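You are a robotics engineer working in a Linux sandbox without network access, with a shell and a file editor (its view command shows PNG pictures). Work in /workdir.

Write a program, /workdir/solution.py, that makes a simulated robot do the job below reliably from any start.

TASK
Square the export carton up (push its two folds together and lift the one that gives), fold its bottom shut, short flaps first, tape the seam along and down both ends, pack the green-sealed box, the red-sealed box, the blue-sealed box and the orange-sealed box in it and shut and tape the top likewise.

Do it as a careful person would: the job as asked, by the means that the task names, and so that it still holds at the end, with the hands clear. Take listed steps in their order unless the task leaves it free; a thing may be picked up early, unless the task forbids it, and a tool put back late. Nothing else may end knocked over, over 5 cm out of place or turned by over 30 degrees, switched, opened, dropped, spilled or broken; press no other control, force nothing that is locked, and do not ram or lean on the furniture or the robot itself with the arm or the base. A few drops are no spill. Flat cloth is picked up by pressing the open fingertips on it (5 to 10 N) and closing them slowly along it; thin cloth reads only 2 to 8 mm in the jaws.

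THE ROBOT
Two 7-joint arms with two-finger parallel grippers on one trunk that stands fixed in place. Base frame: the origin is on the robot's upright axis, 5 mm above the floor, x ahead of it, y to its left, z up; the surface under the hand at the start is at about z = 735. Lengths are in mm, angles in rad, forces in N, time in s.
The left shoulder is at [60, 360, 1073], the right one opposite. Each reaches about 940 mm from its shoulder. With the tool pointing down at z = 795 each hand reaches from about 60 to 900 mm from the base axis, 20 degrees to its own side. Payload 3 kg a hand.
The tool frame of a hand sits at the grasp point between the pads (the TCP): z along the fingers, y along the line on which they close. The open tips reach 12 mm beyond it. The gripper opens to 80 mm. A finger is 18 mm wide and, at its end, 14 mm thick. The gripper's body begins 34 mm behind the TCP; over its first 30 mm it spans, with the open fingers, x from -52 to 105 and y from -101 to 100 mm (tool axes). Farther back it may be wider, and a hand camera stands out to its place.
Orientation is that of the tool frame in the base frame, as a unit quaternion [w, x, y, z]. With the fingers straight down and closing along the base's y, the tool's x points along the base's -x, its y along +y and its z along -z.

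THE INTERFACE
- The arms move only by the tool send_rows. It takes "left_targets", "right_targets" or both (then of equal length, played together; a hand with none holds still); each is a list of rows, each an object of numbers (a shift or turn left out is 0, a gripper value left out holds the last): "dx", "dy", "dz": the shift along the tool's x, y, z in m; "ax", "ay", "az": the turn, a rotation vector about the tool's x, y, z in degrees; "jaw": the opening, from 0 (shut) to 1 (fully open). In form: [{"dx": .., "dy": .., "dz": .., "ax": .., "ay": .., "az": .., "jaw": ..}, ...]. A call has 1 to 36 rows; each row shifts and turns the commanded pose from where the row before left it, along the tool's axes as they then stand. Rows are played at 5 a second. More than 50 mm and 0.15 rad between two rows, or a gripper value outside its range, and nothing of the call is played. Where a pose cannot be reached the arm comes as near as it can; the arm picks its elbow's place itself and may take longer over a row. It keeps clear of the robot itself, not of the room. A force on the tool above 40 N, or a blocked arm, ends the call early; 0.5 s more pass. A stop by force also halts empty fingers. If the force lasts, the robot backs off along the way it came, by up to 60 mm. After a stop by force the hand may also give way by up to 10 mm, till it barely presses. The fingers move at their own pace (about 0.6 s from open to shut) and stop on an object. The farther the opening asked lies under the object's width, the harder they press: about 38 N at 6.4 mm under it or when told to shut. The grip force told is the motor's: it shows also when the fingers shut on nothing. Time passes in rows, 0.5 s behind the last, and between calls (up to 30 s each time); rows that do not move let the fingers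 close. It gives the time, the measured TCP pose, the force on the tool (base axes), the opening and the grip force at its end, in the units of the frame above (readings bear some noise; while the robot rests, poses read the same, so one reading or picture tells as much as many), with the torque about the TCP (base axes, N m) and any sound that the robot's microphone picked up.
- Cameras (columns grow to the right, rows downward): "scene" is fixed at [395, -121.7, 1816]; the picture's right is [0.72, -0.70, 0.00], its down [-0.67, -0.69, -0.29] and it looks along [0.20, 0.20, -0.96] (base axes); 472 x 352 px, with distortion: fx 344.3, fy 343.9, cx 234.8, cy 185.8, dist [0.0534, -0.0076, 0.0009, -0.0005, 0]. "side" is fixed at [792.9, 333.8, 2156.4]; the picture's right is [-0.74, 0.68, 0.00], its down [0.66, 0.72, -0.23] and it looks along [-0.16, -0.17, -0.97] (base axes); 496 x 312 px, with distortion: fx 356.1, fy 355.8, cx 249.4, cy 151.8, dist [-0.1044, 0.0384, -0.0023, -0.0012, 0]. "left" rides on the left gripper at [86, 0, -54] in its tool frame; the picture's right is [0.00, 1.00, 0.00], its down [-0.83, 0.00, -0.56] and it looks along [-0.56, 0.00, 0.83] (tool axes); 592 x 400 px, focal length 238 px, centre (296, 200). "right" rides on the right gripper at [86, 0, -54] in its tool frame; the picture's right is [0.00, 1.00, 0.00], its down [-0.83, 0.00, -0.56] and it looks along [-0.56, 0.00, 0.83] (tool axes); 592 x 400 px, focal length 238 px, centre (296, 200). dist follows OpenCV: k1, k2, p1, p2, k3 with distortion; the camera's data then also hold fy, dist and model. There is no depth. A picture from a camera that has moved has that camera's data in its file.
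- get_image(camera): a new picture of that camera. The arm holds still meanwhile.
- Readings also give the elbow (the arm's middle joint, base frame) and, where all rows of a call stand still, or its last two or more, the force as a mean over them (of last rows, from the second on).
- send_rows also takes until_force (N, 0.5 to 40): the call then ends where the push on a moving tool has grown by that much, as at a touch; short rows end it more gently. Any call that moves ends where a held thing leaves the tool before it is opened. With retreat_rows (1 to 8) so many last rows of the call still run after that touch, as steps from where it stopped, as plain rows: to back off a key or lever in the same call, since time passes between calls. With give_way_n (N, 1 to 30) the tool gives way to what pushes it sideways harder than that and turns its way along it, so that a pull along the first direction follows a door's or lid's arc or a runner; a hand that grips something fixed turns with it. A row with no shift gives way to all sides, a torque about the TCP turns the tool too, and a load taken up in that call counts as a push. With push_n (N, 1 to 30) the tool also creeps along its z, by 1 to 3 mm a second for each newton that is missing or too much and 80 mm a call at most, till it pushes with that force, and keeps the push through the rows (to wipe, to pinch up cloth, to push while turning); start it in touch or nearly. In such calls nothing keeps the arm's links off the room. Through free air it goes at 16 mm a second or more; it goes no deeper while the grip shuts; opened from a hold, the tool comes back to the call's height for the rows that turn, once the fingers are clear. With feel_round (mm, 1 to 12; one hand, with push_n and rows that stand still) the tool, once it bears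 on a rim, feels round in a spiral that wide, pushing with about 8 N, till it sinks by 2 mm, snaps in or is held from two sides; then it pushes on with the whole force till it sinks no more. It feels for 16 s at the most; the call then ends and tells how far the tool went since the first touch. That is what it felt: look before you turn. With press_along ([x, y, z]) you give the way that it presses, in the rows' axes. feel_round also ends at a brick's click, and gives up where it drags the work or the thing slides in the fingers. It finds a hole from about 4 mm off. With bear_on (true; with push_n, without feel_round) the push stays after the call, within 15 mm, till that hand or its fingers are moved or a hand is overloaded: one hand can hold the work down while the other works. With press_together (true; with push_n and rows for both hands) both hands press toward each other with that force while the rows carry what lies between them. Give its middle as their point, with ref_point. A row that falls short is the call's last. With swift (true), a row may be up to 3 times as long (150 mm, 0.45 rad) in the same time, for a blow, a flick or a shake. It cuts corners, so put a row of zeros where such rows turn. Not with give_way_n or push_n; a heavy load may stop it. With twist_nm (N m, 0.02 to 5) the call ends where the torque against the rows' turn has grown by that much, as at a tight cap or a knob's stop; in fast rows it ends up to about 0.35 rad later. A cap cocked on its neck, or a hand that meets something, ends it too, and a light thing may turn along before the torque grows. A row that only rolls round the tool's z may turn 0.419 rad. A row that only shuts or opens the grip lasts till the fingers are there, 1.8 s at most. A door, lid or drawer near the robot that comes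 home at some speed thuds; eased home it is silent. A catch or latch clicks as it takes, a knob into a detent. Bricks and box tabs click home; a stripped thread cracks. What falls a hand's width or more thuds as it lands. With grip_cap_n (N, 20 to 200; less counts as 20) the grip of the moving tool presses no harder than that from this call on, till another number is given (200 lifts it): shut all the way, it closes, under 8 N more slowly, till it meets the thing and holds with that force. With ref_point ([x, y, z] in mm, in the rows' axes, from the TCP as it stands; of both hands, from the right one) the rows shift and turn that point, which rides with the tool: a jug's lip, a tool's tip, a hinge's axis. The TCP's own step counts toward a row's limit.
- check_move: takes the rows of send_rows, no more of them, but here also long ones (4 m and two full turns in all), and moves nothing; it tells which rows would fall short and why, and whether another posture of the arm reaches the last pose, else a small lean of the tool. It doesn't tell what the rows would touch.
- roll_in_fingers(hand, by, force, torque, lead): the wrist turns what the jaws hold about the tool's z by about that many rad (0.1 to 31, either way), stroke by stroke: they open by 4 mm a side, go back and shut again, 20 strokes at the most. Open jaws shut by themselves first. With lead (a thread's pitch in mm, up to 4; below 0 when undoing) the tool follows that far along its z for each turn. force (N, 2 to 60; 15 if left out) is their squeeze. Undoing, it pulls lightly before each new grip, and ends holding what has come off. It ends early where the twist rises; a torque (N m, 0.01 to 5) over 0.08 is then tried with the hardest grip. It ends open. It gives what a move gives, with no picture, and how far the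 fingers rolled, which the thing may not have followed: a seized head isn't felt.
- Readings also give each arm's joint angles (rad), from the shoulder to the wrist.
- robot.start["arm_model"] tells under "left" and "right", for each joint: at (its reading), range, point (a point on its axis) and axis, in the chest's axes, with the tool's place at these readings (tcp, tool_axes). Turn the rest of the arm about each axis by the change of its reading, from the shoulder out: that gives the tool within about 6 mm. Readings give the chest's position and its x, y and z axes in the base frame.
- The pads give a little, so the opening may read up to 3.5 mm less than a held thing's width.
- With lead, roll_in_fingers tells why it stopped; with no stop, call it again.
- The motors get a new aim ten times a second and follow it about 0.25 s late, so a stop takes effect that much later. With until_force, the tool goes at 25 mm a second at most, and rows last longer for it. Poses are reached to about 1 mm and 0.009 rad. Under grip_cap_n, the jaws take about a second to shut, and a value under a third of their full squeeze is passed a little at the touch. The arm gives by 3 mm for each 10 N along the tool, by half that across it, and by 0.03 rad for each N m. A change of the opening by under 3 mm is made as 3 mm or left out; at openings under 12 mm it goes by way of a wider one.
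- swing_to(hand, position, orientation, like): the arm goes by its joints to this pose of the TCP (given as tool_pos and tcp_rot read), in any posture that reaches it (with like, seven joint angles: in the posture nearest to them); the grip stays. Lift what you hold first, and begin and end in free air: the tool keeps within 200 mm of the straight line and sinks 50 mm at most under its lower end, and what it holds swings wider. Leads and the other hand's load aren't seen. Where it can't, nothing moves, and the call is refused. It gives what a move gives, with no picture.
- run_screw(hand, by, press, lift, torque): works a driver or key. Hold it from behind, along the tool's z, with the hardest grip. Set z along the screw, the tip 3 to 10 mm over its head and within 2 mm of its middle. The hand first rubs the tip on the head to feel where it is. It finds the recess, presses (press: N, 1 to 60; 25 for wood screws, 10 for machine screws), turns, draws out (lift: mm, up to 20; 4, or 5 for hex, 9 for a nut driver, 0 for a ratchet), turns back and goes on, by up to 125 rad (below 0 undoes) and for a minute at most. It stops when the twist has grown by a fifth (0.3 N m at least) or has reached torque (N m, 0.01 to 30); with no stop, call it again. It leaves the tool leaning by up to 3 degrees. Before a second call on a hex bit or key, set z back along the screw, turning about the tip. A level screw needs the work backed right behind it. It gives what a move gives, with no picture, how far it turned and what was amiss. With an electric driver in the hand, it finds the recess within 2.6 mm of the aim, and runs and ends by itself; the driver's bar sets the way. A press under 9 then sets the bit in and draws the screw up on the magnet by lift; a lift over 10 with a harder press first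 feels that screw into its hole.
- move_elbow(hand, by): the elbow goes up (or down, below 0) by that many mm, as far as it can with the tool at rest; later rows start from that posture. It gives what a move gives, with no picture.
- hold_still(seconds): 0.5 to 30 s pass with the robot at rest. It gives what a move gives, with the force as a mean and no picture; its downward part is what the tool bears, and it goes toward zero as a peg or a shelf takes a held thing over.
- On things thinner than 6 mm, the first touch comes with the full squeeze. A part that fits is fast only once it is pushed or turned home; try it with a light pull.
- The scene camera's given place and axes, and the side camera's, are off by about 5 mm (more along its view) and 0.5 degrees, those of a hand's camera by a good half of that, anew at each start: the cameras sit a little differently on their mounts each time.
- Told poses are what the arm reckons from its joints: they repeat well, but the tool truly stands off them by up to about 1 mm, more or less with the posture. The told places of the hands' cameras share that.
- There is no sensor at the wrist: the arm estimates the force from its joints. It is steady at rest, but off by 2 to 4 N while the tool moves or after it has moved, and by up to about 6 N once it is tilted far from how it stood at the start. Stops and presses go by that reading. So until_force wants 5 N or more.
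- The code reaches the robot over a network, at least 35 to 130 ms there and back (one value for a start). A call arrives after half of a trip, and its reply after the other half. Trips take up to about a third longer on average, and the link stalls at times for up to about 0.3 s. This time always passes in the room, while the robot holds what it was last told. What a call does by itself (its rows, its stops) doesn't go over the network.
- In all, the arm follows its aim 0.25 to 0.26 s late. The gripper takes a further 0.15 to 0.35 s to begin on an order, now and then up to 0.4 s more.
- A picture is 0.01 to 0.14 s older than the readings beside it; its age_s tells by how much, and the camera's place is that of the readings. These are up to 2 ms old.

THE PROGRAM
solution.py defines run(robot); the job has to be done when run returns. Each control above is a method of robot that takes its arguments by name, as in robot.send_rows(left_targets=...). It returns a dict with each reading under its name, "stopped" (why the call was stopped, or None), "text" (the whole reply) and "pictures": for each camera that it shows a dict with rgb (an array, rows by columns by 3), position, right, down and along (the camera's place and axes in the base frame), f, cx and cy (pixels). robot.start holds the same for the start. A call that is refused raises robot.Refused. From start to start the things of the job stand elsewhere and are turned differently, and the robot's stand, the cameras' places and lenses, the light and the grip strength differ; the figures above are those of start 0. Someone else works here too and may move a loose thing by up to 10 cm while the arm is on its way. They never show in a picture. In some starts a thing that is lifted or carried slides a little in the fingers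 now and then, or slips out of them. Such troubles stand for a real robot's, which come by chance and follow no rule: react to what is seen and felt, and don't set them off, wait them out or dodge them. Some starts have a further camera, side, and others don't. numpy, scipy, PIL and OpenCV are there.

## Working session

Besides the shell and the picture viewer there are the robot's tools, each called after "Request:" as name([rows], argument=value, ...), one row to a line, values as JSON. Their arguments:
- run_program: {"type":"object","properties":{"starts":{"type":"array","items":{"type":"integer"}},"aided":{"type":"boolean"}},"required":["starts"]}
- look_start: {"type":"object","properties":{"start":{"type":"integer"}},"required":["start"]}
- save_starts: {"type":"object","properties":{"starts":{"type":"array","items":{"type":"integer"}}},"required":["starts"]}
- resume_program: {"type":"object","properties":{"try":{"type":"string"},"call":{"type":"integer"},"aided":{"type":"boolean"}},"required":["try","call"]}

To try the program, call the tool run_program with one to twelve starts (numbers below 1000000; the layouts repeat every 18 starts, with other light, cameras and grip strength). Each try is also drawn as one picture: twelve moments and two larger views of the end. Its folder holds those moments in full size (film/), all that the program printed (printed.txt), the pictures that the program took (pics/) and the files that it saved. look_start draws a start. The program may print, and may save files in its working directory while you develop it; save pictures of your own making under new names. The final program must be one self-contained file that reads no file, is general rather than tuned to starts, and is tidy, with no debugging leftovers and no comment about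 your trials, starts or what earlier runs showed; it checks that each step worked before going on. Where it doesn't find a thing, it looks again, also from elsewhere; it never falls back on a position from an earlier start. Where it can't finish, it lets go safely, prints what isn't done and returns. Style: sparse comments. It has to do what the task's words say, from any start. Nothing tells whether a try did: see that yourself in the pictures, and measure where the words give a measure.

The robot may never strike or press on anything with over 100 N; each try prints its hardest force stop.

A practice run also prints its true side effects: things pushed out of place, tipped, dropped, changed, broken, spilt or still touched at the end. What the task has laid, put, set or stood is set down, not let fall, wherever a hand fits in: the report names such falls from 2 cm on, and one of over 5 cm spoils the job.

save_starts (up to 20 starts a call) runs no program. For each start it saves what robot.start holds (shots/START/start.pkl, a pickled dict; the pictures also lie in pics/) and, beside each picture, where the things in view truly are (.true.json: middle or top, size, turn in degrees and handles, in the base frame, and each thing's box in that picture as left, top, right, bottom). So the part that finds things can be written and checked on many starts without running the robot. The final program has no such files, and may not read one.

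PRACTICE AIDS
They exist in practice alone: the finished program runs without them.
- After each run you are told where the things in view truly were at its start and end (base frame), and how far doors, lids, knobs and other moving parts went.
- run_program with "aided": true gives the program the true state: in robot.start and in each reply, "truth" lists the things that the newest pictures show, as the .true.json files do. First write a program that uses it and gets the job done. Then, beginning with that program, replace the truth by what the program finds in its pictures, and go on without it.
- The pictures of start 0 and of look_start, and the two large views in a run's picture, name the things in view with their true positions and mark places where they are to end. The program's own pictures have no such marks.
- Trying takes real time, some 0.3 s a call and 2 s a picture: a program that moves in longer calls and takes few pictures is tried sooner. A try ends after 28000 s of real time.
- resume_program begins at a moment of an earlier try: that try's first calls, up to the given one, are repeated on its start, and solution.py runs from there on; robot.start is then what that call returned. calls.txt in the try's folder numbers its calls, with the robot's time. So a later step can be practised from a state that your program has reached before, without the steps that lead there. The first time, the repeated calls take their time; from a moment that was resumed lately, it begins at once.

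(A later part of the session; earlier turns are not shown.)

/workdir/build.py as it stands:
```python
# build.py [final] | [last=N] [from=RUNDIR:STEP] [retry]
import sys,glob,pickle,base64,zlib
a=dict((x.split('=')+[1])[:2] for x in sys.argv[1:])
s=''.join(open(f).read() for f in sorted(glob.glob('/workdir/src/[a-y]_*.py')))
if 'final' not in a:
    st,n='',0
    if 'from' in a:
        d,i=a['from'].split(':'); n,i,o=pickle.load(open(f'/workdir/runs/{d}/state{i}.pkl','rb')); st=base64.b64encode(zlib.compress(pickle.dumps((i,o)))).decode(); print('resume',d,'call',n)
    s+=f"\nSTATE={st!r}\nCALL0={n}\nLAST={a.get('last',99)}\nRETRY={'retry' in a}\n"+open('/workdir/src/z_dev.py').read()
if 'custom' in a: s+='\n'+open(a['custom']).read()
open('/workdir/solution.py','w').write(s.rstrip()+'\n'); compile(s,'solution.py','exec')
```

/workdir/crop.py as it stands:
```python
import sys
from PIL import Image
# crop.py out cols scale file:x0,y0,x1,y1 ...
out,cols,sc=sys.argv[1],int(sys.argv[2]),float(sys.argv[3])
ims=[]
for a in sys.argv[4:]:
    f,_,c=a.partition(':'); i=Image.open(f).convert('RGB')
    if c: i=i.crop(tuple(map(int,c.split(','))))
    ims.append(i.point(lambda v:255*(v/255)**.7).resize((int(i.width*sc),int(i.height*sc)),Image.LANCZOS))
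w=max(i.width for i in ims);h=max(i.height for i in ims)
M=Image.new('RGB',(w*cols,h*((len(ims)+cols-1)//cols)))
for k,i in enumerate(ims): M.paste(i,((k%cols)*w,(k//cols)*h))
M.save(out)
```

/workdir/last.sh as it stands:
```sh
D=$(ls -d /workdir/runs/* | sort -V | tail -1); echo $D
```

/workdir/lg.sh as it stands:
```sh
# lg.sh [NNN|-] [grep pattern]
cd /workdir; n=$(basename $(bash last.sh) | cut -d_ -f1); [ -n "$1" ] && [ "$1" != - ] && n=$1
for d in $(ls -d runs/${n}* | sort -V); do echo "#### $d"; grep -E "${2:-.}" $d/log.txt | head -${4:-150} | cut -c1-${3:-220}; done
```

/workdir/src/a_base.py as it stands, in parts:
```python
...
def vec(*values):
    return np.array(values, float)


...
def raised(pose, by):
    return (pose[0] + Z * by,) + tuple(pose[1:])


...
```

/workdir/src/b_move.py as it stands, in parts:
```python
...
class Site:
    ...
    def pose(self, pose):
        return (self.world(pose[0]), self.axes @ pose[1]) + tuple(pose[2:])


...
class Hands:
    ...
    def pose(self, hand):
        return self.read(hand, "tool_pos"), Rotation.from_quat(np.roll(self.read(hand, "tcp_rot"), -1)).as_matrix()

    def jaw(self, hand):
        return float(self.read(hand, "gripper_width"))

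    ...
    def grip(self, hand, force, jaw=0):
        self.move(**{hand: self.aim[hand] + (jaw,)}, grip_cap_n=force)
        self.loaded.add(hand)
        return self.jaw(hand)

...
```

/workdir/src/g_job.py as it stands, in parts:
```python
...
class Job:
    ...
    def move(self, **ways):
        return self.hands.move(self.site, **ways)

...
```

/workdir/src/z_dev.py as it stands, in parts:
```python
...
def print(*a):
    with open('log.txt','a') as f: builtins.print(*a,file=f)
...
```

```bash
cd /workdir && awk '/== 12/{s=1} s' runs/106_start10/log.txt | head -14 | cut -c1-190; grep -E "^31[0-6] " runs/106_start10/q.txt | cut -c1-170; echo; awk '/== 12/{s=1} s' runs/106_start56/log.txt | head -20 | cut -c1-190;  grep -E "^35[0-9] " runs/106_start56/q.txt | awk '{$4="";print}' | sed 's/\[[^ ]* [^ ]* [^ ]* [^ ]* [^ ]* [^ ]* [^]]*\]\[[^]]*\]\[[^]]*\]//' | cut -c1-170; ls runs/106_start10/pics/3*.png runs/106_start56/pics/3[4-9]*.png | sed 's/.*\///' | tr '\n' ' '
```

```text
== 12 pack the green-sealed box call 306 t 618.7 
  307 pack l F[-1 -2 1] w80.1 
  308 pack swing l F[0 -1 -1] w80.1 
  309 pack l F[0 -1 0] w80.1 
  310 view_from_above r F[0 0 0] w80.1 
  311 view_from_above swing r F[2 3 2] w80.1 
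  312 view_from_above r F[1 3 2] w80.1 
* see_box p62 m0.77 green [591 -68 866 32] err [-0.3  0.4  0.1]
  314 pack swing r F[1 0 -1] w80.1 
  315 pack r F[0 2 1] w47.9  stopped in row 9 (right hand): the force on the tool passed its limit at 59 N (the readings are from after the stop)
Trying to pack the green-sealed box: stopped in row 9 (right hand): the force on the tool passed its limit at 59 N (the readings are from after the stop); the commanded pose is now the measu
  316 back_off r F[2 1 -1] w47.9 
  317 pack l F[-2 -1 0] w80.1 
  318 pack l F[-2 -1 0] w80.1 
310 send_rows view_from_above 624.3 [-8 -18 -1 131 19 75 -115][40 359 1399][495 374 1121] [41 -27 1 151 6 46 -23][5 -407 1391][370 -74 1066]
311 swing_to view_from_above 626.7 [-8 -18 -1 131 19 75 -115][40 359 1399][495 374 1121] [32 15 -3 97 1 83 0][201 -279 1356][569 -80 1066]
312 send_rows view_from_above 627.5 [-8 -18 -1 131 19 75 -115][41 359 1399][495 374 1120] [32 15 -3 97 1 83 -1][200 -279 1357][569 -80 1066]
314 swing_to pack 633.0 [-8 -18 -1 131 19 75 -115][41 359 1399][495 374 1120] [23 7 6 103 -1 70 -182][167 -305 1377][583 -73 1116]
315 send_rows pack 635.6 [-8 -18 -1 131 19 75 -115][41 359 1399][495 374 1120] [26 19 3 116 -1 45 -182][219 -278 1346][583 -73 926]
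316 send_rows back_off 638.4 [-8 -18 -1 131 19 75 -115][41 359 1399][495 374 1120] [25 8 4 107 -1 65 -182][173 -301 1374][583 -73 1076]

== 12 pack the green-sealed box call 349 t 680.8 
  350 pack l F[-2 1 -1] w80.0 
  351 pack swing l F[-3 1 0] w80.0 
  352 pack l F[-3 2 0] w80.0 
  353 view_from_above r F[1 -1 -2] w80.0 
  354 view_from_above swing r F[-1 -1 -1] w80.0 
  355 view_from_above r F[-1 -1 -1] w80.0 
* see_box p73 m0.93 green [384 -213 860 106] err [-1.   0.1 -0.1]
  357 pack swing r F[2 0 -2] w80.0 
  358 pack r F[1 -1 -2] w46.0 
  359 pack r F[1 0 -2] w46.0 
  360 pack r F[1 0 -1] w24.4 
  361 pack r F[0 0 -2] w24.4 
  362 pack r F[0 -1 -1] w21.8  stopped in row 5 (right hand): the held thing left the tool
Trying to pack the green-sealed box: stopped in row 5 (right hand): the held thing left the tool; the commanded pose is now the measured one
  363 feel_down r F[0 -1 -1] w21.8 
  364 feel_down r F[1 -2 -1] w21.8 
  365 feel_down r F[0 -1 -1] w21.8  stopped in row 5 (right hand): touch
  366 back_off r F[1 -1 -1] w42.0 
  367 back_off r F[0 0 -1] w42.0 
350 send_rows pack   [41 -16 2 144 7 41 -28][53 -363 1400][399 -30 1043]
351 swing_to pack   [41 -16 2 144 7 41 -28][53 -363 1400][398 -30 1043]
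352 send_rows pack   [41 -16 2 144 7 41 -28][53 -363 1400][398 -30 1043]
353 send_rows view_from_above   [41 -17 2 142 7 44 -28][47 -368 1399][399 -30 1060]
354 swing_to view_from_above   [25 -29 -1 147 0 77 0][-13 -396 1389][360 -223 1060]
355 send_rows view_from_above   [25 -29 -1 147 0 77 0][-12 -395 1390][360 -223 1060]
357 swing_to pack   [33 -34 0 145 -8 72 -70][-28 -418 1382][375 -183 1110]
358 send_rows pack   [29 -13 -1 162 -15 34 -65][67 -358 1400][380 -199 905]
359 send_rows pack   [28 -5 -1 162 -19 25 -61][111 -334 1395][380 -199 860]
301_left.png 302_right.png 306_left.png 307_right.png 315_left.png 316_right.png 334_left.png 335_right.png 339_left.png 340_right.png 350_left.png 351_right.png 358_right.png 366_right.png 375_right.png 383_right.png 392_right.png 345_left.png 346_right.png 350_left.png 351_right.png 359_left.png 360_right.png 377_left.png 378_right.png 383_left.png 384_right.png 393_left.png 394_right.png 
```

```bash
cd /workdir && ls runs/106_start56/pics/4*.png | sed 's/.*\///' | tr '\n' ' '; python3 crop.py v/a.png 2 1.0 $(ls runs/106_start56/pics/4*right.png | head -3) $(ls runs/106_start56/film/* | tail -1); tail -32 runs/106_start56/log.txt | grep -E "see_box"; tail -40 runs/106_start56/calls.txt | head -14
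```

```text
401_right.png 418_right.png 423_right.png 428_right.png 434_right.png 440_right.png * see_box p74 m0.93 green [384 -213 860 106] err [-12.7 -58.9  30.9]
* see_box p75 m0.93 green [384 -213 860 106] err [-12.7 -58.9  30.9]
* see_box p76 m0.93 green [384 -213 860 106] err [-12.7 -58.9  30.9]
* see_box p77 m0.93 green [384 -213 860 106] err [-12.7 -58.9  30.9]
* see_box p78 m0.93 green [384 -213 860 106] err [-12.7 -58.9  30.9]
354 687.5 s swing_to
355 688.3 s send_rows
356 688.4 s get_image
357 691.1 s swing_to
358 693.7 s send_rows
359 695.5 s send_rows
360 697.2 s send_rows
361 699.0 s send_rows
362 700.2 s send_rows
363 708.0 s send_rows
364 715.8 s send_rows
365 717.4 s send_rows
366 719.3 s send_rows
367 723.2 s send_rows
```

View /workdir/v/a.png

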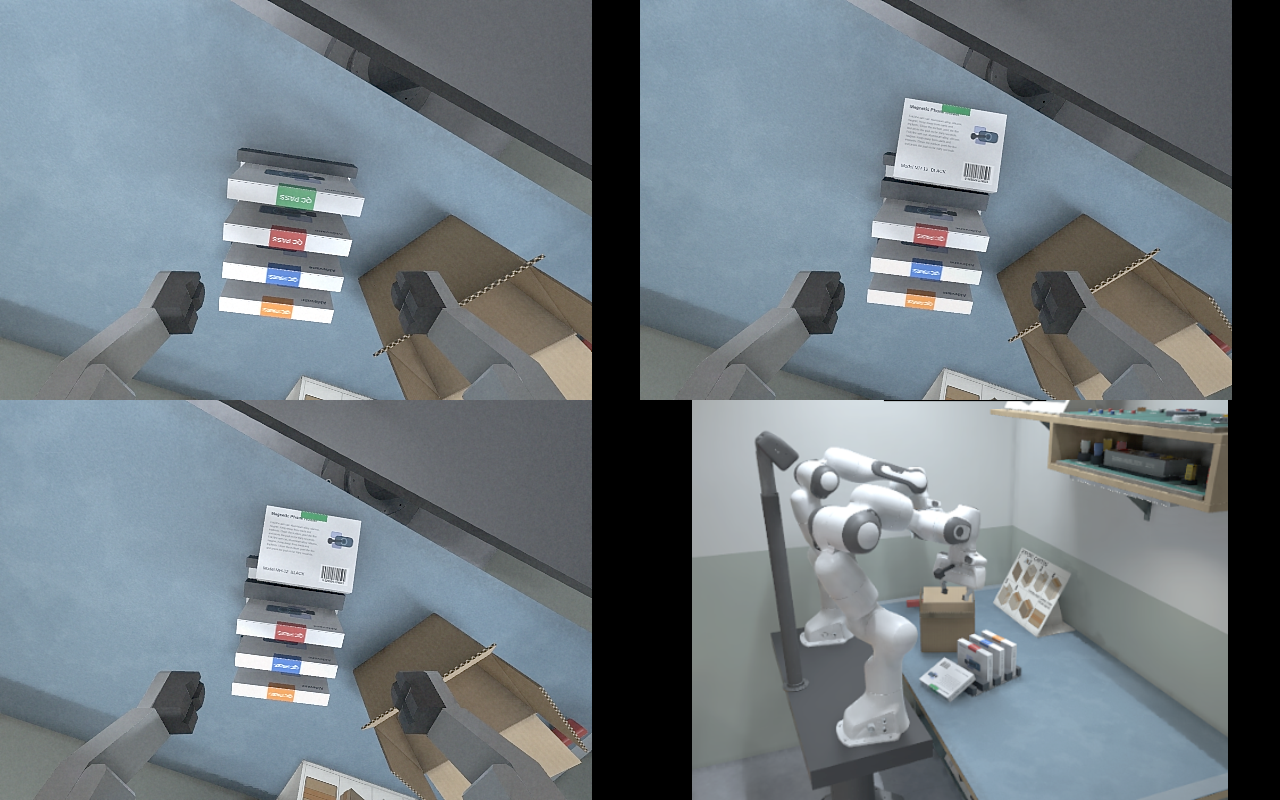

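```bash
cd /workdir && cat > dev/c2.py <<'E'
def custom(job):
    h=job.hands
    def tell():
        t=[t for t in h.reply['truth'] if t['name'].startswith('green')]
        if t: P,R=h.pose('right'); print('#',h.reply['time_s'],round(P[2]-z0),np.round((vec(*t[0]['centre'])-P)@R,1),t[0].get('tilt'),h.jaw('right'),h.reply['right_grip_force'],h.reply['stopped'])
    z0=h.aim['right'][0][2]; h.grip('right',20,22); tell()
    for k in range(12):
        h.move(right=raised(h.aim['right'],20),step=20); tell()
E
python3 build.py from=106_start56:12 custom=dev/c2.py
```

```text
resume 106_start56 call 349
```

Request:
resume_program(try="106_start56", call=359, aided=true)

```text
start 56: the program ran to its end; ended at 701 s after 5 calls; force stops 0; side effects: ship box was dropped, not set down; green-sealed box was let fall 8 cm into its place; picture: runs/107_start56/film.png
truly, at the start (base frame, mm): green-sealed box middle [384.0, -212.0, 797.0], turned -74.0 degrees; export carton inside top [536.0, 274.0, 809.0], turned -86.0 degrees; red-sealed box middle [440.0, -198.0, 797.0], turned -74.0 degrees; blue-sealed box middle [495.0, -180.0, 797.0], turned -74.0 degrees; orange-sealed box middle [552.0, -166.0, 797.0], turned -74.0 degrees; ribbed foam stand middle [468.0, -188.0, 747.0], turned -74.0 degrees; export carton back bottom flap middle [501.0, 122.0, 741.0], turned to 0.0 degrees (shut 90.0, open 0.0); export carton back wall middle [614.0, 129.0, 741.0], turned to 178.0 degrees (shut 90.0, open 0.0); export carton right bottom flap middle [507.0, 92.0, 734.0], turned to -0.0 degrees (shut 90.0, open 0.0); export carton front bottom flap middle [492.0, 271.0, 732.0], turned to 0.0 degrees (shut 90.0, open 0.0); export carton left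 bottom flap middle [494.0, 301.0, 738.0], turned to 0.0 degrees (shut 90.0, open 0.0); export carton right wall middle [616.0, 98.0, 734.0], turned to 2.0 degrees (shut 90.0, open 0.0); export carton left wall middle [603.0, 308.0, 738.0], turned to 2.0 degrees (shut 90.0, open 0.0); export carton back top flap middle [728.0, 136.0, 741.0], turned to 0.0 degrees (shut 90.0, open 0.0)
truly, at the end (base frame, mm): export carton middle [431.0, 36.0, 807.0], turned 156.0 degrees; green-sealed box middle [384.0, -206.0, 798.0], turned -74.0 degrees; export carton inside top [462.0, 106.0, 738.0], turned 156.0 degrees; red-sealed box middle [440.0, -198.0, 797.0], turned -74.0 degrees; blue-sealed box middle [495.0, -180.0, 797.0], turned -74.0 degrees; orange-sealed box middle [552.0, -166.0, 797.0], turned -74.0 degrees; export carton front top flap middle [419.0, 9.0, 907.0], turned to -50.9 degrees (shut 90.0, open 0.0); ribbed foam stand middle [468.0, -188.0, 747.0], turned -74.0 degrees; export carton back top flap middle [502.0, 205.0, 907.0], turned to -51.0 degrees (shut 90.0, open 0.0); export carton left top flap middle [558.0, 64.0, 917.0], turned to 1.3 degrees (shut 90.0, open 0.0); export carton left wall middle [559.0, 64.0, 807.0], turned to 88.9 degrees (shut 90.0, open 0.0); export carton front bottom flap middle [446.0, 71.0, 732.0], turned to 90.2 degrees (shut 90.0, open 0.0); export carton right top flap middle [363.0, 149.0, 917.0], turned to -0.0 degrees (shut 90.0, open 0.0); export carton left bottom flap middle [523.0, 79.0, 736.0], turned to 89.9 degrees (shut 90.0, open 0.0); red tape gun middle [577.0, 515.0, 759.0], turned -13.0 degrees; export carton back wall middle [490.0, 178.0, 807.0], turned to 91.1 degrees (shut 90.0, open 0.0)
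truly, parts that move: export carton back bottom flap turns from 90 (shut) to 0 (open) degrees: 0 at the start, -91.8 to 90.3 on the way, 90.1 at the end; export carton back wall turns from 90 (shut) to 0 (open) degrees: 178 at the start, 45 to 178 on the way, 91.1 at the end; export carton right bottom flap turns from 90 (shut) to 0 (open) degrees: -0 at the start, -0 to 142.9 on the way, 89.9 at the end; export carton front bottom flap turns from 90 (shut) to 0 (open) degrees: 0 at the start, -90.6 to 90.3 on the way, 90.2 at the end; export carton left bottom flap turns from 90 (shut) to 0 (open) degrees: 0 at the start, 0 to 140 on the way, 89.9 at the end; export carton right wall turns from 90 (shut) to 0 (open) degrees: 2 at the start, 2 to 135 on the way, 88.9 at the end; export carton left wall turns from 90 (shut) to 0 (open) degrees: 2 at the start, 2 to 135 on the way, 88.9 at the end; export carton back top flap turns from 90 (shut) to 0 (open) degrees: 0 at the start, -91.2 to 2 on the way, -51 at the end
```

```bash
cd /workdir && bash lg.sh - '^#|stopped' 150 30
```

```text
#### runs/107_start56
# 697.2 0 [ 4.5  0.  64.7] 0 24.4 11.4 None
# 698.0 19 [ 4.9  0.  63.9] 0 24.4 11.7 None
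# 698.8 39 [ 5.1 -0.2 63.8] 0 24.4 11.9 None
# 699.5 60 [ 4.3 -0.4 64.1] 0 24.4 11.3 None
  354  r F[0 0 -2] w20.6  stopped in row 1 (right hand): the held thing left the tool
<run_path>.Trouble: stopped in row 1 (right hand): the held thing left the tool; the commanded pose is now the measured one
```

```bash
cd /workdir && sed -i "s/    z0=h.aim\['right'\]\[0\]\[2\]; h.grip('right',20,22); tell()/    h.move(right=raised(h.aim['right'],-12)); z0=h.aim['right'][0][2]; h.grip('right',20,0); tell()/" dev/c2.py && python3 build.py from=106_start56:12 custom=dev/c2.py
```

```text
resume 106_start56 call 349
```

Request:
resume_program(try="106_start56", call=359, aided=true)

```text
start 56: the program ran to its end; ended at 707 s after 14 calls; force stops 0; side effects: ship box is still touched; picture: runs/108_start56/film.png
truly, at the start (base frame, mm): green-sealed box middle [384.0, -212.0, 797.0], turned -74.0 degrees; export carton inside top [536.0, 274.0, 809.0], turned -86.0 degrees; red-sealed box middle [440.0, -198.0, 797.0], turned -74.0 degrees; blue-sealed box middle [495.0, -180.0, 797.0], turned -74.0 degrees; orange-sealed box middle [552.0, -166.0, 797.0], turned -74.0 degrees; ribbed foam stand middle [468.0, -188.0, 747.0], turned -74.0 degrees; export carton back bottom flap middle [501.0, 122.0, 741.0], turned to 0.0 degrees (shut 90.0, open 0.0); export carton back wall middle [614.0, 129.0, 741.0], turned to 178.0 degrees (shut 90.0, open 0.0); export carton right bottom flap middle [507.0, 92.0, 734.0], turned to -0.0 degrees (shut 90.0, open 0.0); export carton front bottom flap middle [492.0, 271.0, 732.0], turned to 0.0 degrees (shut 90.0, open 0.0); export carton left bottom flap middle [494.0, 301.0, 738.0], turned to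 0.0 degrees (shut 90.0, open 0.0); export carton right wall middle [616.0, 98.0, 734.0], turned to 2.0 degrees (shut 90.0, open 0.0); export carton left wall middle [603.0, 308.0, 738.0], turned to 2.0 degrees (shut 90.0, open 0.0); export carton back top flap middle [728.0, 136.0, 741.0], turned to 0.0 degrees (shut 90.0, open 0.0)
truly, at the end (base frame, mm): export carton middle [431.0, 36.0, 807.0], turned 156.0 degrees; green-sealed box middle [384.0, -213.0, 1037.0], turned -74.0 degrees; export carton inside top [462.0, 106.0, 738.0], turned 156.0 degrees; red-sealed box middle [440.0, -198.0, 797.0], turned -74.0 degrees; blue-sealed box middle [495.0, -180.0, 797.0], turned -74.0 degrees; orange-sealed box middle [552.0, -166.0, 797.0], turned -74.0 degrees; export carton front top flap middle [419.0, 9.0, 907.0], turned to -50.9 degrees (shut 90.0, open 0.0); export carton back top flap middle [502.0, 205.0, 907.0], turned to -51.0 degrees (shut 90.0, open 0.0); ribbed foam stand middle [468.0, -188.0, 747.0], turned -74.0 degrees; export carton left top flap middle [558.0, 64.0, 917.0], turned to 1.3 degrees (shut 90.0, open 0.0); export carton right top flap middle [363.0, 149.0, 917.0], turned to -0.0 degrees (shut 90.0, open 0.0); red tape gun middle [577.0, 515.0, 759.0], turned -13.0 degrees; export carton back wall middle [490.0, 178.0, 807.0], turned to 91.1 degrees (shut 90.0, open 0.0); export carton left wall middle [559.0, 64.0, 807.0], turned to 88.9 degrees (shut 90.0, open 0.0); export carton right wall middle [363.0, 150.0, 807.0], turned to 88.9 degrees (shut 90.0, open 0.0)
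truly, parts that move: export carton back bottom flap turns from 90 (shut) to 0 (open) degrees: 0 at the start, 0 to 0 on the way, 0 at the end; export carton back wall turns from 90 (shut) to 0 (open) degrees: 178 at the start, 91.1 to 178 on the way, 91.1 at the end; export carton right bottom flap turns from 90 (shut) to 0 (open) degrees: -0 at the start, -0 to 89.9 on the way, 89.9 at the end; export carton front bottom flap turns from 90 (shut) to 0 (open) degrees: 0 at the start, 0 to 90.2 on the way, 90.2 at the end; export carton left bottom flap turns from 90 (shut) to 0 (open) degrees: 0 at the start, 0 to 89.9 on the way, 89.9 at the end; export carton right wall turns from 90 (shut) to 0 (open) degrees: 2 at the start, 2 to 88.9 on the way, 88.9 at the end; export carton left wall turns from 90 (shut) to 0 (open) degrees: 2 at the start, 2 to 88.9 on the way, 88.9 at the end; export carton back top flap turns from 90 (shut) to 0 (open) degrees: 0 at the start, -51 to 0 on the way, -51 at the end
```

```bash
cd /workdir && bash lg.sh - '^#|stopped' 150 30
```

```text
#### runs/108_start56
# 698.0 0 [ 6.3 -0.1 52.2] 0 24.4 18.0 None
# 698.7 20 [ 6.3 -1.1 52.2] 0 24.4 18.1 None
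# 699.5 40 [ 6.9 -0.1 51.9] 0 24.4 17.5 None
# 700.2 59 [ 6.9 -0.4 51.7] 0 24.4 17.8 None
# 701.0 80 [ 7.  -0.  52.5] 0 24.4 17.6 None
# 701.8 100 [ 6.8  0.1 52.9] 0 24.4 17.5 None
# 702.5 119 [ 6.9 -0.1 52.6] 0 24.4 18.0 None
# 703.3 140 [ 6.8 -0.4 52.3] 0 24.4 17.7 None
# 704.0 159 [ 7.2 -0.  52.1] 0 24.4 17.6 None
# 704.8 179 [ 6.9 -0.  52. ] 0 24.4 17.4 None
# 705.5 200 [ 6.4 -0.1 52.6] 0 24.4 18.2 None
# 706.3 219 [ 7.4 -0.1 51.9] 0 24.4 17.3 None
# 707.0 240 [ 6.8 -0.2 52.5] 0 24.4 18.0 None
```

```bash
cd /workdir && wc -l src/*.py && cat src/f_room.py
```

```text
   87 src/a_base.py
  205 src/b_move.py
  166 src/c_see.py
  143 src/d_find.py
  123 src/e_poses.py
  165 src/f_room.py
  721 src/g_job.py
    9 src/h_run.py
  141 src/z_dev.py
 1760 total
# ---------------------------------------------------------------- choosing places to work

HAND_BALLS = np.r_[grid((0,), (-45, 45), (-5,), (15,)), grid((0,), (-75, -38, 0, 38, 75), (-60, -78), (27,)),
                   [[-38, 0, -55, 20], [88, 0, -60, 21], [0, 0, -135, 48], [0, 0, -215, 70]]]
GUN_PARTS = ((-154, -30, 0), (-20, -5, 46)), ((-25, -46, 0), (92, 65, 58)), ((80, -63, 0), (154, 10, 58))
STAND_PART = (-97, -120, 0), (97, 120, BOX_TOP)


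def hand_balls(poses):
    return np.concatenate([np.c_[pose[0] + HAND_BALLS[:, :3] @ pose[1].T, HAND_BALLS[:, 3]] for pose in poses])


def slab_balls(half_length, half_width, height):
    return grid(np.linspace(-half_length, half_length, 13), np.linspace(-half_width, half_width, 11), (height,), (0,))


FLAT_BALLS = slab_balls(HALF_FLAT, HEIGHT / 2 + FLAP, 8)


class Room:
    """The table's front edge, the wall at its left and what stands on it."""

    def __init__(self, shots, table, carton, gun, stand):
        self.table = table
        self.blocks = [(gun, *part) for part in GUN_PARTS] + [(stand, *STAND_PART)]
        self.corner = vec(150, -600)
        cells = grid(np.arange(150, 1150, 10), np.arange(-600, 1000, 10), (table,)).reshape(100, 160, 3)
        known = [carton] + [site.world(block(vec(*low) - 15, vec(*high) + 15)) for site, low, high in self.blocks]
        bare, other = np.zeros((2, 100, 160), bool)
        for shot in shots:
            for faces in known:
                shot.leave_out(faces)
            seen, warm = shot.at(shot.open, cells) > 0.99, shot.at(cv2.blur(shot.warm, (5, 5)), cells)
            bare |= seen & (warm < -0.19)
            other |= seen & (warm > -0.1)
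        bare = ndimage.binary_opening(bare, iterations=2)
        pieces = ndimage.label(bare | ~other)[0]
        top = cells[bare & (pieces == np.bincount(pieces[bare]).argmax())]
        sides = min((rot(Z, turn)[:, :2] * vec(-1, 1) for turn in range(-15, 16)),
                    key=lambda normals: ((top - vec(650, 100, 0)) @ normals).max(axis=0).sum())
        self.front, self.wall = ((normal, (top @ normal).max()) for normal in sides.T)
        other &= ~bare & (self.within(self.front, cells) > 40) & (self.within(self.wall, cells) > 40)
        self.others = ndimage.distance_transform_edt(~ndimage.binary_opening(other, iterations=2)) * 10

    @staticmethod
    def within(border, points):
        return border[1] - points @ border[0]

    def clearance(self, balls, places):
        """The least gap round balls (x, y, z, radius) that are set down at each place (x, y, heading)."""
        turns = Rotation.from_rotvec(np.radians(places[:, 2:]) * Z).as_matrix()
        points = balls[:, :3] @ turns.transpose(0, 2, 1) + (places * FLAT + self.table * Z)[:, None]
        cell = np.clip(np.int32(np.round((points[..., :2] - self.corner) / 10)), 0, np.array(self.others.shape) - 1)
        gaps = [self.within(self.wall, points) + 10, self.others[cell[..., 0], cell[..., 1]] + 0.25 * balls[:, 2]]
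        for site, low, high in self.blocks:
            outside = np.maximum(low - site.local(points), site.local(points) - high)
            gaps.append(np.linalg.norm(np.maximum(outside, 0), axis=-1)
                        + np.minimum(outside[..., :2].max(axis=-1), 0) * (outside[..., 2] <= 0))
        return (np.min(gaps, axis=0) - balls[:, 3]).min(axis=1)


def best_place(room, models, places, balls, poses, worth):
    """The place that leaves most room round the hands and at the joints' limits."""
    balls = np.r_[balls, hand_balls(poses["left"] + poses["right"])]
    worth = worth - 30 * np.exp(-room.clearance(balls, places) / 8)
    best, best_worth = places[0], -np.inf
    for i in np.argsort(-worth)[:120]:
        if worth[i] <= best_worth:
            break
        site = Site(*places[i], room.table)
        spare = min(models[hand].posture(site.pose(pose))[1] for hand in SIDES for pose in poses[hand])
        if worth[i] - 30 * np.exp(-spare / 5) > best_worth:
            best, best_worth = places[i], worth[i] - 30 * np.exp(-spare / 5)
    return best


def opening_place(room, models, here):
    places = np.r_[[here], grid(np.arange(440, 660, 20), np.arange(0, 300, 20), (here[2], -138, -125, -110))]
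    places = places[(room.within(room.front, places * FLAT) > 140) & (abs(places[:, 2] + 114) < 31)]
    poses = {"left": [pusher(-HALF_FLAT * X, 5), pusher(-135 * X, 43), pusher(-150 * X + 100 * Z, 20)],
             "right": [lifter(vec(HALF_FLAT + 10, 0, 8), 12, 60), lifter(vec(HALF_FLAT, 0, 14), 25, 56),
                       lifter(vec(80, 0, 280), 34, 28), lifter(vec(110, 0, 380), 0, 0)]}
    change = abs(places - here)
    effort = np.linalg.norm(change, axis=1) / 150 + 3 * change.any(axis=1) + 2 * (change[:, 2] > 0)
    return best_place(room, models, places, FLAT_BALLS, poses, -effort)


def slide_via(room, here, goal):
    """Where to slide the flat carton, unturned, so that both legs of its way to the goal are clear."""
    vias = np.r_[[here, (*goal[:2], here[2])], here + grid(range(-180, 61, 30), range(-120, 121, 30), (0,))]
    ways = np.concatenate([np.linspace(here, vias, 8), np.linspace(vias, goal, 8)])
    gaps = room.clearance(FLAT_BALLS, ways.reshape(-1, 3)).reshape(16, -1)
    cost = np.exp(-gaps / 8).sum(axis=0) + np.linalg.norm(np.diff(ways, axis=0), axis=2).sum(axis=0) / 300
    if goal[2] != here[2]:
        cost += np.exp((75 - gaps[8]) / 25) / 3
    cost[2:] += 0.3
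    return vias[cost.argmin()]


def dragging_hands(room, here, goal):
    """One fingertip on the carton's middle to shift it, or two on its flaps to turn it as well."""
    if goal[2] == here[2]:
        return {"left": (TIP * Z, leaning(rot(Z, 150 - here[2]) @ X, 0), 0)}
    way = np.linspace(here, goal, 5)
    choices = []
    for spots in itertools.permutations(grid((-125, -70, 70, 125), (-110, 110), (TIP,)), 2):
        across = spots[0] - spots[1]
        apart = min((rot(Z, place[2]) @ across)[1] for place in way)
        poses = {hand: (spot, leaning(side * unit(across), 4), 0) for (hand, side), spot in zip(SIDES.items(), spots)}
        gap = room.clearance(hand_balls(poses.values()), way).min()
        choices.append((min(apart, 230) + 6 * min(gap, 20) - Site(*here).world(spots[1])[0] / 10, poses))
    return max(choices, key=lambda choice: choice[0])[1]


def squaring_place(room, models, work):
    places = grid(np.arange(410, 560, 15), np.arange(0, 260, 15), (work[2] - 155,))
    places = places[room.within(room.front, places * FLAT) > 50]
    poses = {"left": [tipping(vec(-75, 149 - back, 0), 0) for back in (0, 50)],
             "right": [lifter(vec(15, 0, 350), 0, 30), lifter(vec(15, 0, 145), 0, 30), lifter(vec(-155, 0, 215), -10, 30)]}
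    balls = np.r_[slab_balls(170, 155, 60), slab_balls(160, 155, 10)]
    return best_place(room, models, places, balls, poses, -np.linalg.norm((places - work + 60 * X)[:, :2], axis=1) / 100)


def work_place(room, models):
    places = grid(np.arange(450, 561, 15), np.arange(40, 261, 20), np.arange(-32, -11, 4))
    places = places[room.within(room.front, places * FLAT) > 135]
    poses = both(lambda side: [squeezing(side, 128 * Z, 0, 20), squeezing(side, 101 * Z, 180, 20),
                               raised(on_short_flap(RIM_OVER, side, 0, 15), 45),
                               on_short_flap(RIM_UPRIGHT, side, 0, 15), in_long_flap(RIM_UPRIGHT, side, -90)])
    poses["left"] += [rolling(vec(x, 0, rim - 54), steep, on_gun(10)) for rim in (RIM_OVER, RIM_UPRIGHT)
                      for x, steep in ((-128, 95), (130, 40))]
    poses["left"] += [Site(turn=-155).pose(tipping(-106 * Y, 36)), rolling(vec(125, 120, RIM_UPRIGHT), 63, on_gun(10))]
    poses["right"].append(holding_down(vec(0, -62, RIM_OVER), -90, 45))
    return best_place(room, models, places, slab_balls(110, 80, 10), poses, 0)


def gun_shift(room, models, gun, lie, least):
    """How to slide a fallen gun so that it can be gripped or toppled."""
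    shifts = grid(range(-180, 181, 30), range(-180, 181, 30), (0,))
    ways = np.linalg.norm(shifts, axis=1)
    allowed = (ways >= least) & ((ways == 0) | (room.within(room.front, gun * FLAT + shifts) > 120))
    balls = np.r_[slab_balls(150, 60, 30) + (0, 85 * sin(lie[0]), 0, 0), hand_balls([on_fallen_gun(lie)])]
    poses = {"left": [(vec(-100, 0, 130), leaning(rot(Z, 180 - gun[2]) @ X, 0))], "right": []}
    return best_place(room, models, gun + shifts[allowed], balls, poses, -(ways / 40 + 4 * (ways > 0))[allowed]) - gun


def rolling_over_place(room, models):
    places = grid(np.arange(400, 800, 50), np.arange(200, 700, 50), np.arange(-180, 180, 30))
    places = places[room.within(room.front, places * FLAT) > 200]
    hold = gun_on_its_roll()
    balls = np.r_[slab_balls(190, 110, 30) - (65, 80, 0, 0), hand_balls([withdrawn(hold, 130)])]
    return best_place(room, models, places, balls, {"left": [hold, withdrawn(hold, 70), raised(hold, 220)], "right": []}, 0)


def poking(room, model, points):
    """The shut fingertips at the first point, leant and turned as room and reach allow at all the points."""
    choices = []
    for bearing, lean in itertools.product(range(0, 360, 30), range(-40, 41, 20)):
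        turn = leaning(rot(Z, bearing) @ X, lean)
        way = [(point - turn @ (TIP * Z), turn, 0) for point in points]
        spare = min(model.posture(raised(pose, room.table))[1] for pose in (way[0], way[-1]))
        choices.append((min(room.clearance(hand_balls(way), np.zeros((1, 3)))[0], 2 * spare, 30) - abs(lean) / 5, way[0]))
    return max(choices, key=lambda choice: choice[0])[1]
```

```bash
cd /workdir && grep -n "^def \|^class " src/g_job.py src/e_poses.py src/b_move.py && cat dev/t6.py && cat build.py
```

```text
src/g_job.py:3:def flap_folds(bottom=(0, 0), top=(0, 0)):
src/g_job.py:8:class Job:
src/e_poses.py:3:def leaning(out, lean):
src/e_poses.py:8:def viewing(target, out, lean, distance):
src/e_poses.py:13:def slope(angle):
src/e_poses.py:17:def pusher(fold, lean):
src/e_poses.py:23:def lifter(point, lean, jaw):
src/e_poses.py:29:def astride(fold, corner, rise, lean, jaw):
src/e_poses.py:37:def tipping(edge, angle):
src/e_poses.py:43:def station(out, rim):
src/e_poses.py:47:def over_end(rim, side):
src/e_poses.py:52:def on_flap(hinge, out, fold, radius, lean, inside=False, back=0):
src/e_poses.py:61:def in_long_flap(rim, side, fold, back=0):
src/e_poses.py:65:def on_long_flap(rim, side, fold, back=0):
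src/e_poses.py:71:def on_short_flap(rim, side, fold, back=0):
src/e_poses.py:76:def on_walls(rim, side, inside, gap):
src/e_poses.py:84:def holding_down(point, bearing, lean):
src/e_poses.py:89:def squeezing(side, middle, roll, gap):
src/e_poses.py:100:def on_gun(droop=0, slide=0):
src/e_poses.py:104:def on_fallen_gun(lie):
src/e_poses.py:109:def gun_on_its_roll():
src/e_poses.py:115:def rolling(roller, steep, hold=on_gun()):
src/b_move.py:3:class Site:
src/b_move.py:19:class ArmModel:
src/b_move.py:75:class Hands:
src/b_move.py:202:def both(pose_for):
__name__='x'; exec(open('/workdir/dev/t3.py').read())
from truth import start
for f in('b_move','e_poses','f_room'): exec(open(f'/workdir/src/{f}.py').read())
import lay2
np.set_printoptions(precision=0)
M={h:ArmModel(start(5),h) for h in SIDES}
_bp=best_place
def best_place(room,models,places,balls,poses,worth):
    t0=time.time(); b=_bp(room,models,places,balls,poses,worth); s=Site(*b,room.table)
    sp=[(round(models[h].posture(s.pose(p))[1]),h[0],i) for h in SIDES for i,p in enumerate(poses[h])]
    cl=[(round(room.clearance(hand_balls([p]),b[None])[0]),h[0],i) for h in SIDES for i,p in enumerate(poses[h])]+[(round(room.clearance(balls,b[None])[0]),'c',0)]
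    print(' |',b,*min(cl),'q',*min(sp),f'{time.time()-t0:.0f}s',end=''); return b
ims=[]; W={}
for L in range(18):
    S,t,eyes=calib(L); z0=t['z0']; tr=vec(*t['c'][:2],t['yaw'],z0); g=t['gun'] or dict(centre=[790,560],yaw=10)
    room=Room(S[:2]+S[5:7]+S[8:],z0,flat(tr),Site(*g['centre'][:2],g['yaw'],z0),Site(*t['stand']['centre'][:2],t['stand']['yaw'],z0))
    print(L,end=''); o=opening_place(room,M,tr[:3]); w=work_place(room,M); q=squaring_place(room,M,w); W[L]=w; print()
    im=lay2.tile(L)[0]
    lay2.rbox(im,o,(359,301),o[2],(255,255,0)); lay2.rbox(im,w,(216,156),w[2],(255,0,0)); lay2.rbox(im,q,(330,301),q[2],(0,255,255))
    for i,j in zip(*np.nonzero(room.others==0)): cv2.circle(im,lay2.P((150+10*i,-600+10*j)),0,(255,0,0))
    for n,d in(room.front,room.wall): cv2.line(im,lay2.P(n*d+np.cross(Z,n)*1500),lay2.P(n*d-np.cross(Z,n)*1500),(0,0,0))
    ims.append(im)
sheet(ims,'/workdir/v/a.png',4)
pickle.dump(W,open('/workdir/dev/W.pkl','wb'))
# build.py [final] | [last=N] [from=RUNDIR:STEP] [retry]
import sys,glob,pickle,base64,zlib
a=dict((x.split('=')+[1])[:2] for x in sys.argv[1:])
s=''.join(open(f).read() for f in sorted(glob.glob('/workdir/src/[a-y]_*.py')))
if 'final' not in a:
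    st,n='',0
    if 'from' in a:
        d,i=a['from'].split(':'); n,i,o=pickle.load(open(f'/workdir/runs/{d}/state{i}.pkl','rb')); st=base64.b64encode(zlib.compress(pickle.dumps((i,o)))).decode(); print('resume',d,'call',n)
    s+=f"\nSTATE={st!r}\nCALL0={n}\nLAST={a.get('last',99)}\nRETRY={'retry' in a}\n"+open('/workdir/src/z_dev.py').read()
if 'custom' in a: s+='\n'+open(a['custom']).read()
open('/workdir/solution.py','w').write(s.rstrip()+'\n'); compile(s,'solution.py','exec')
```

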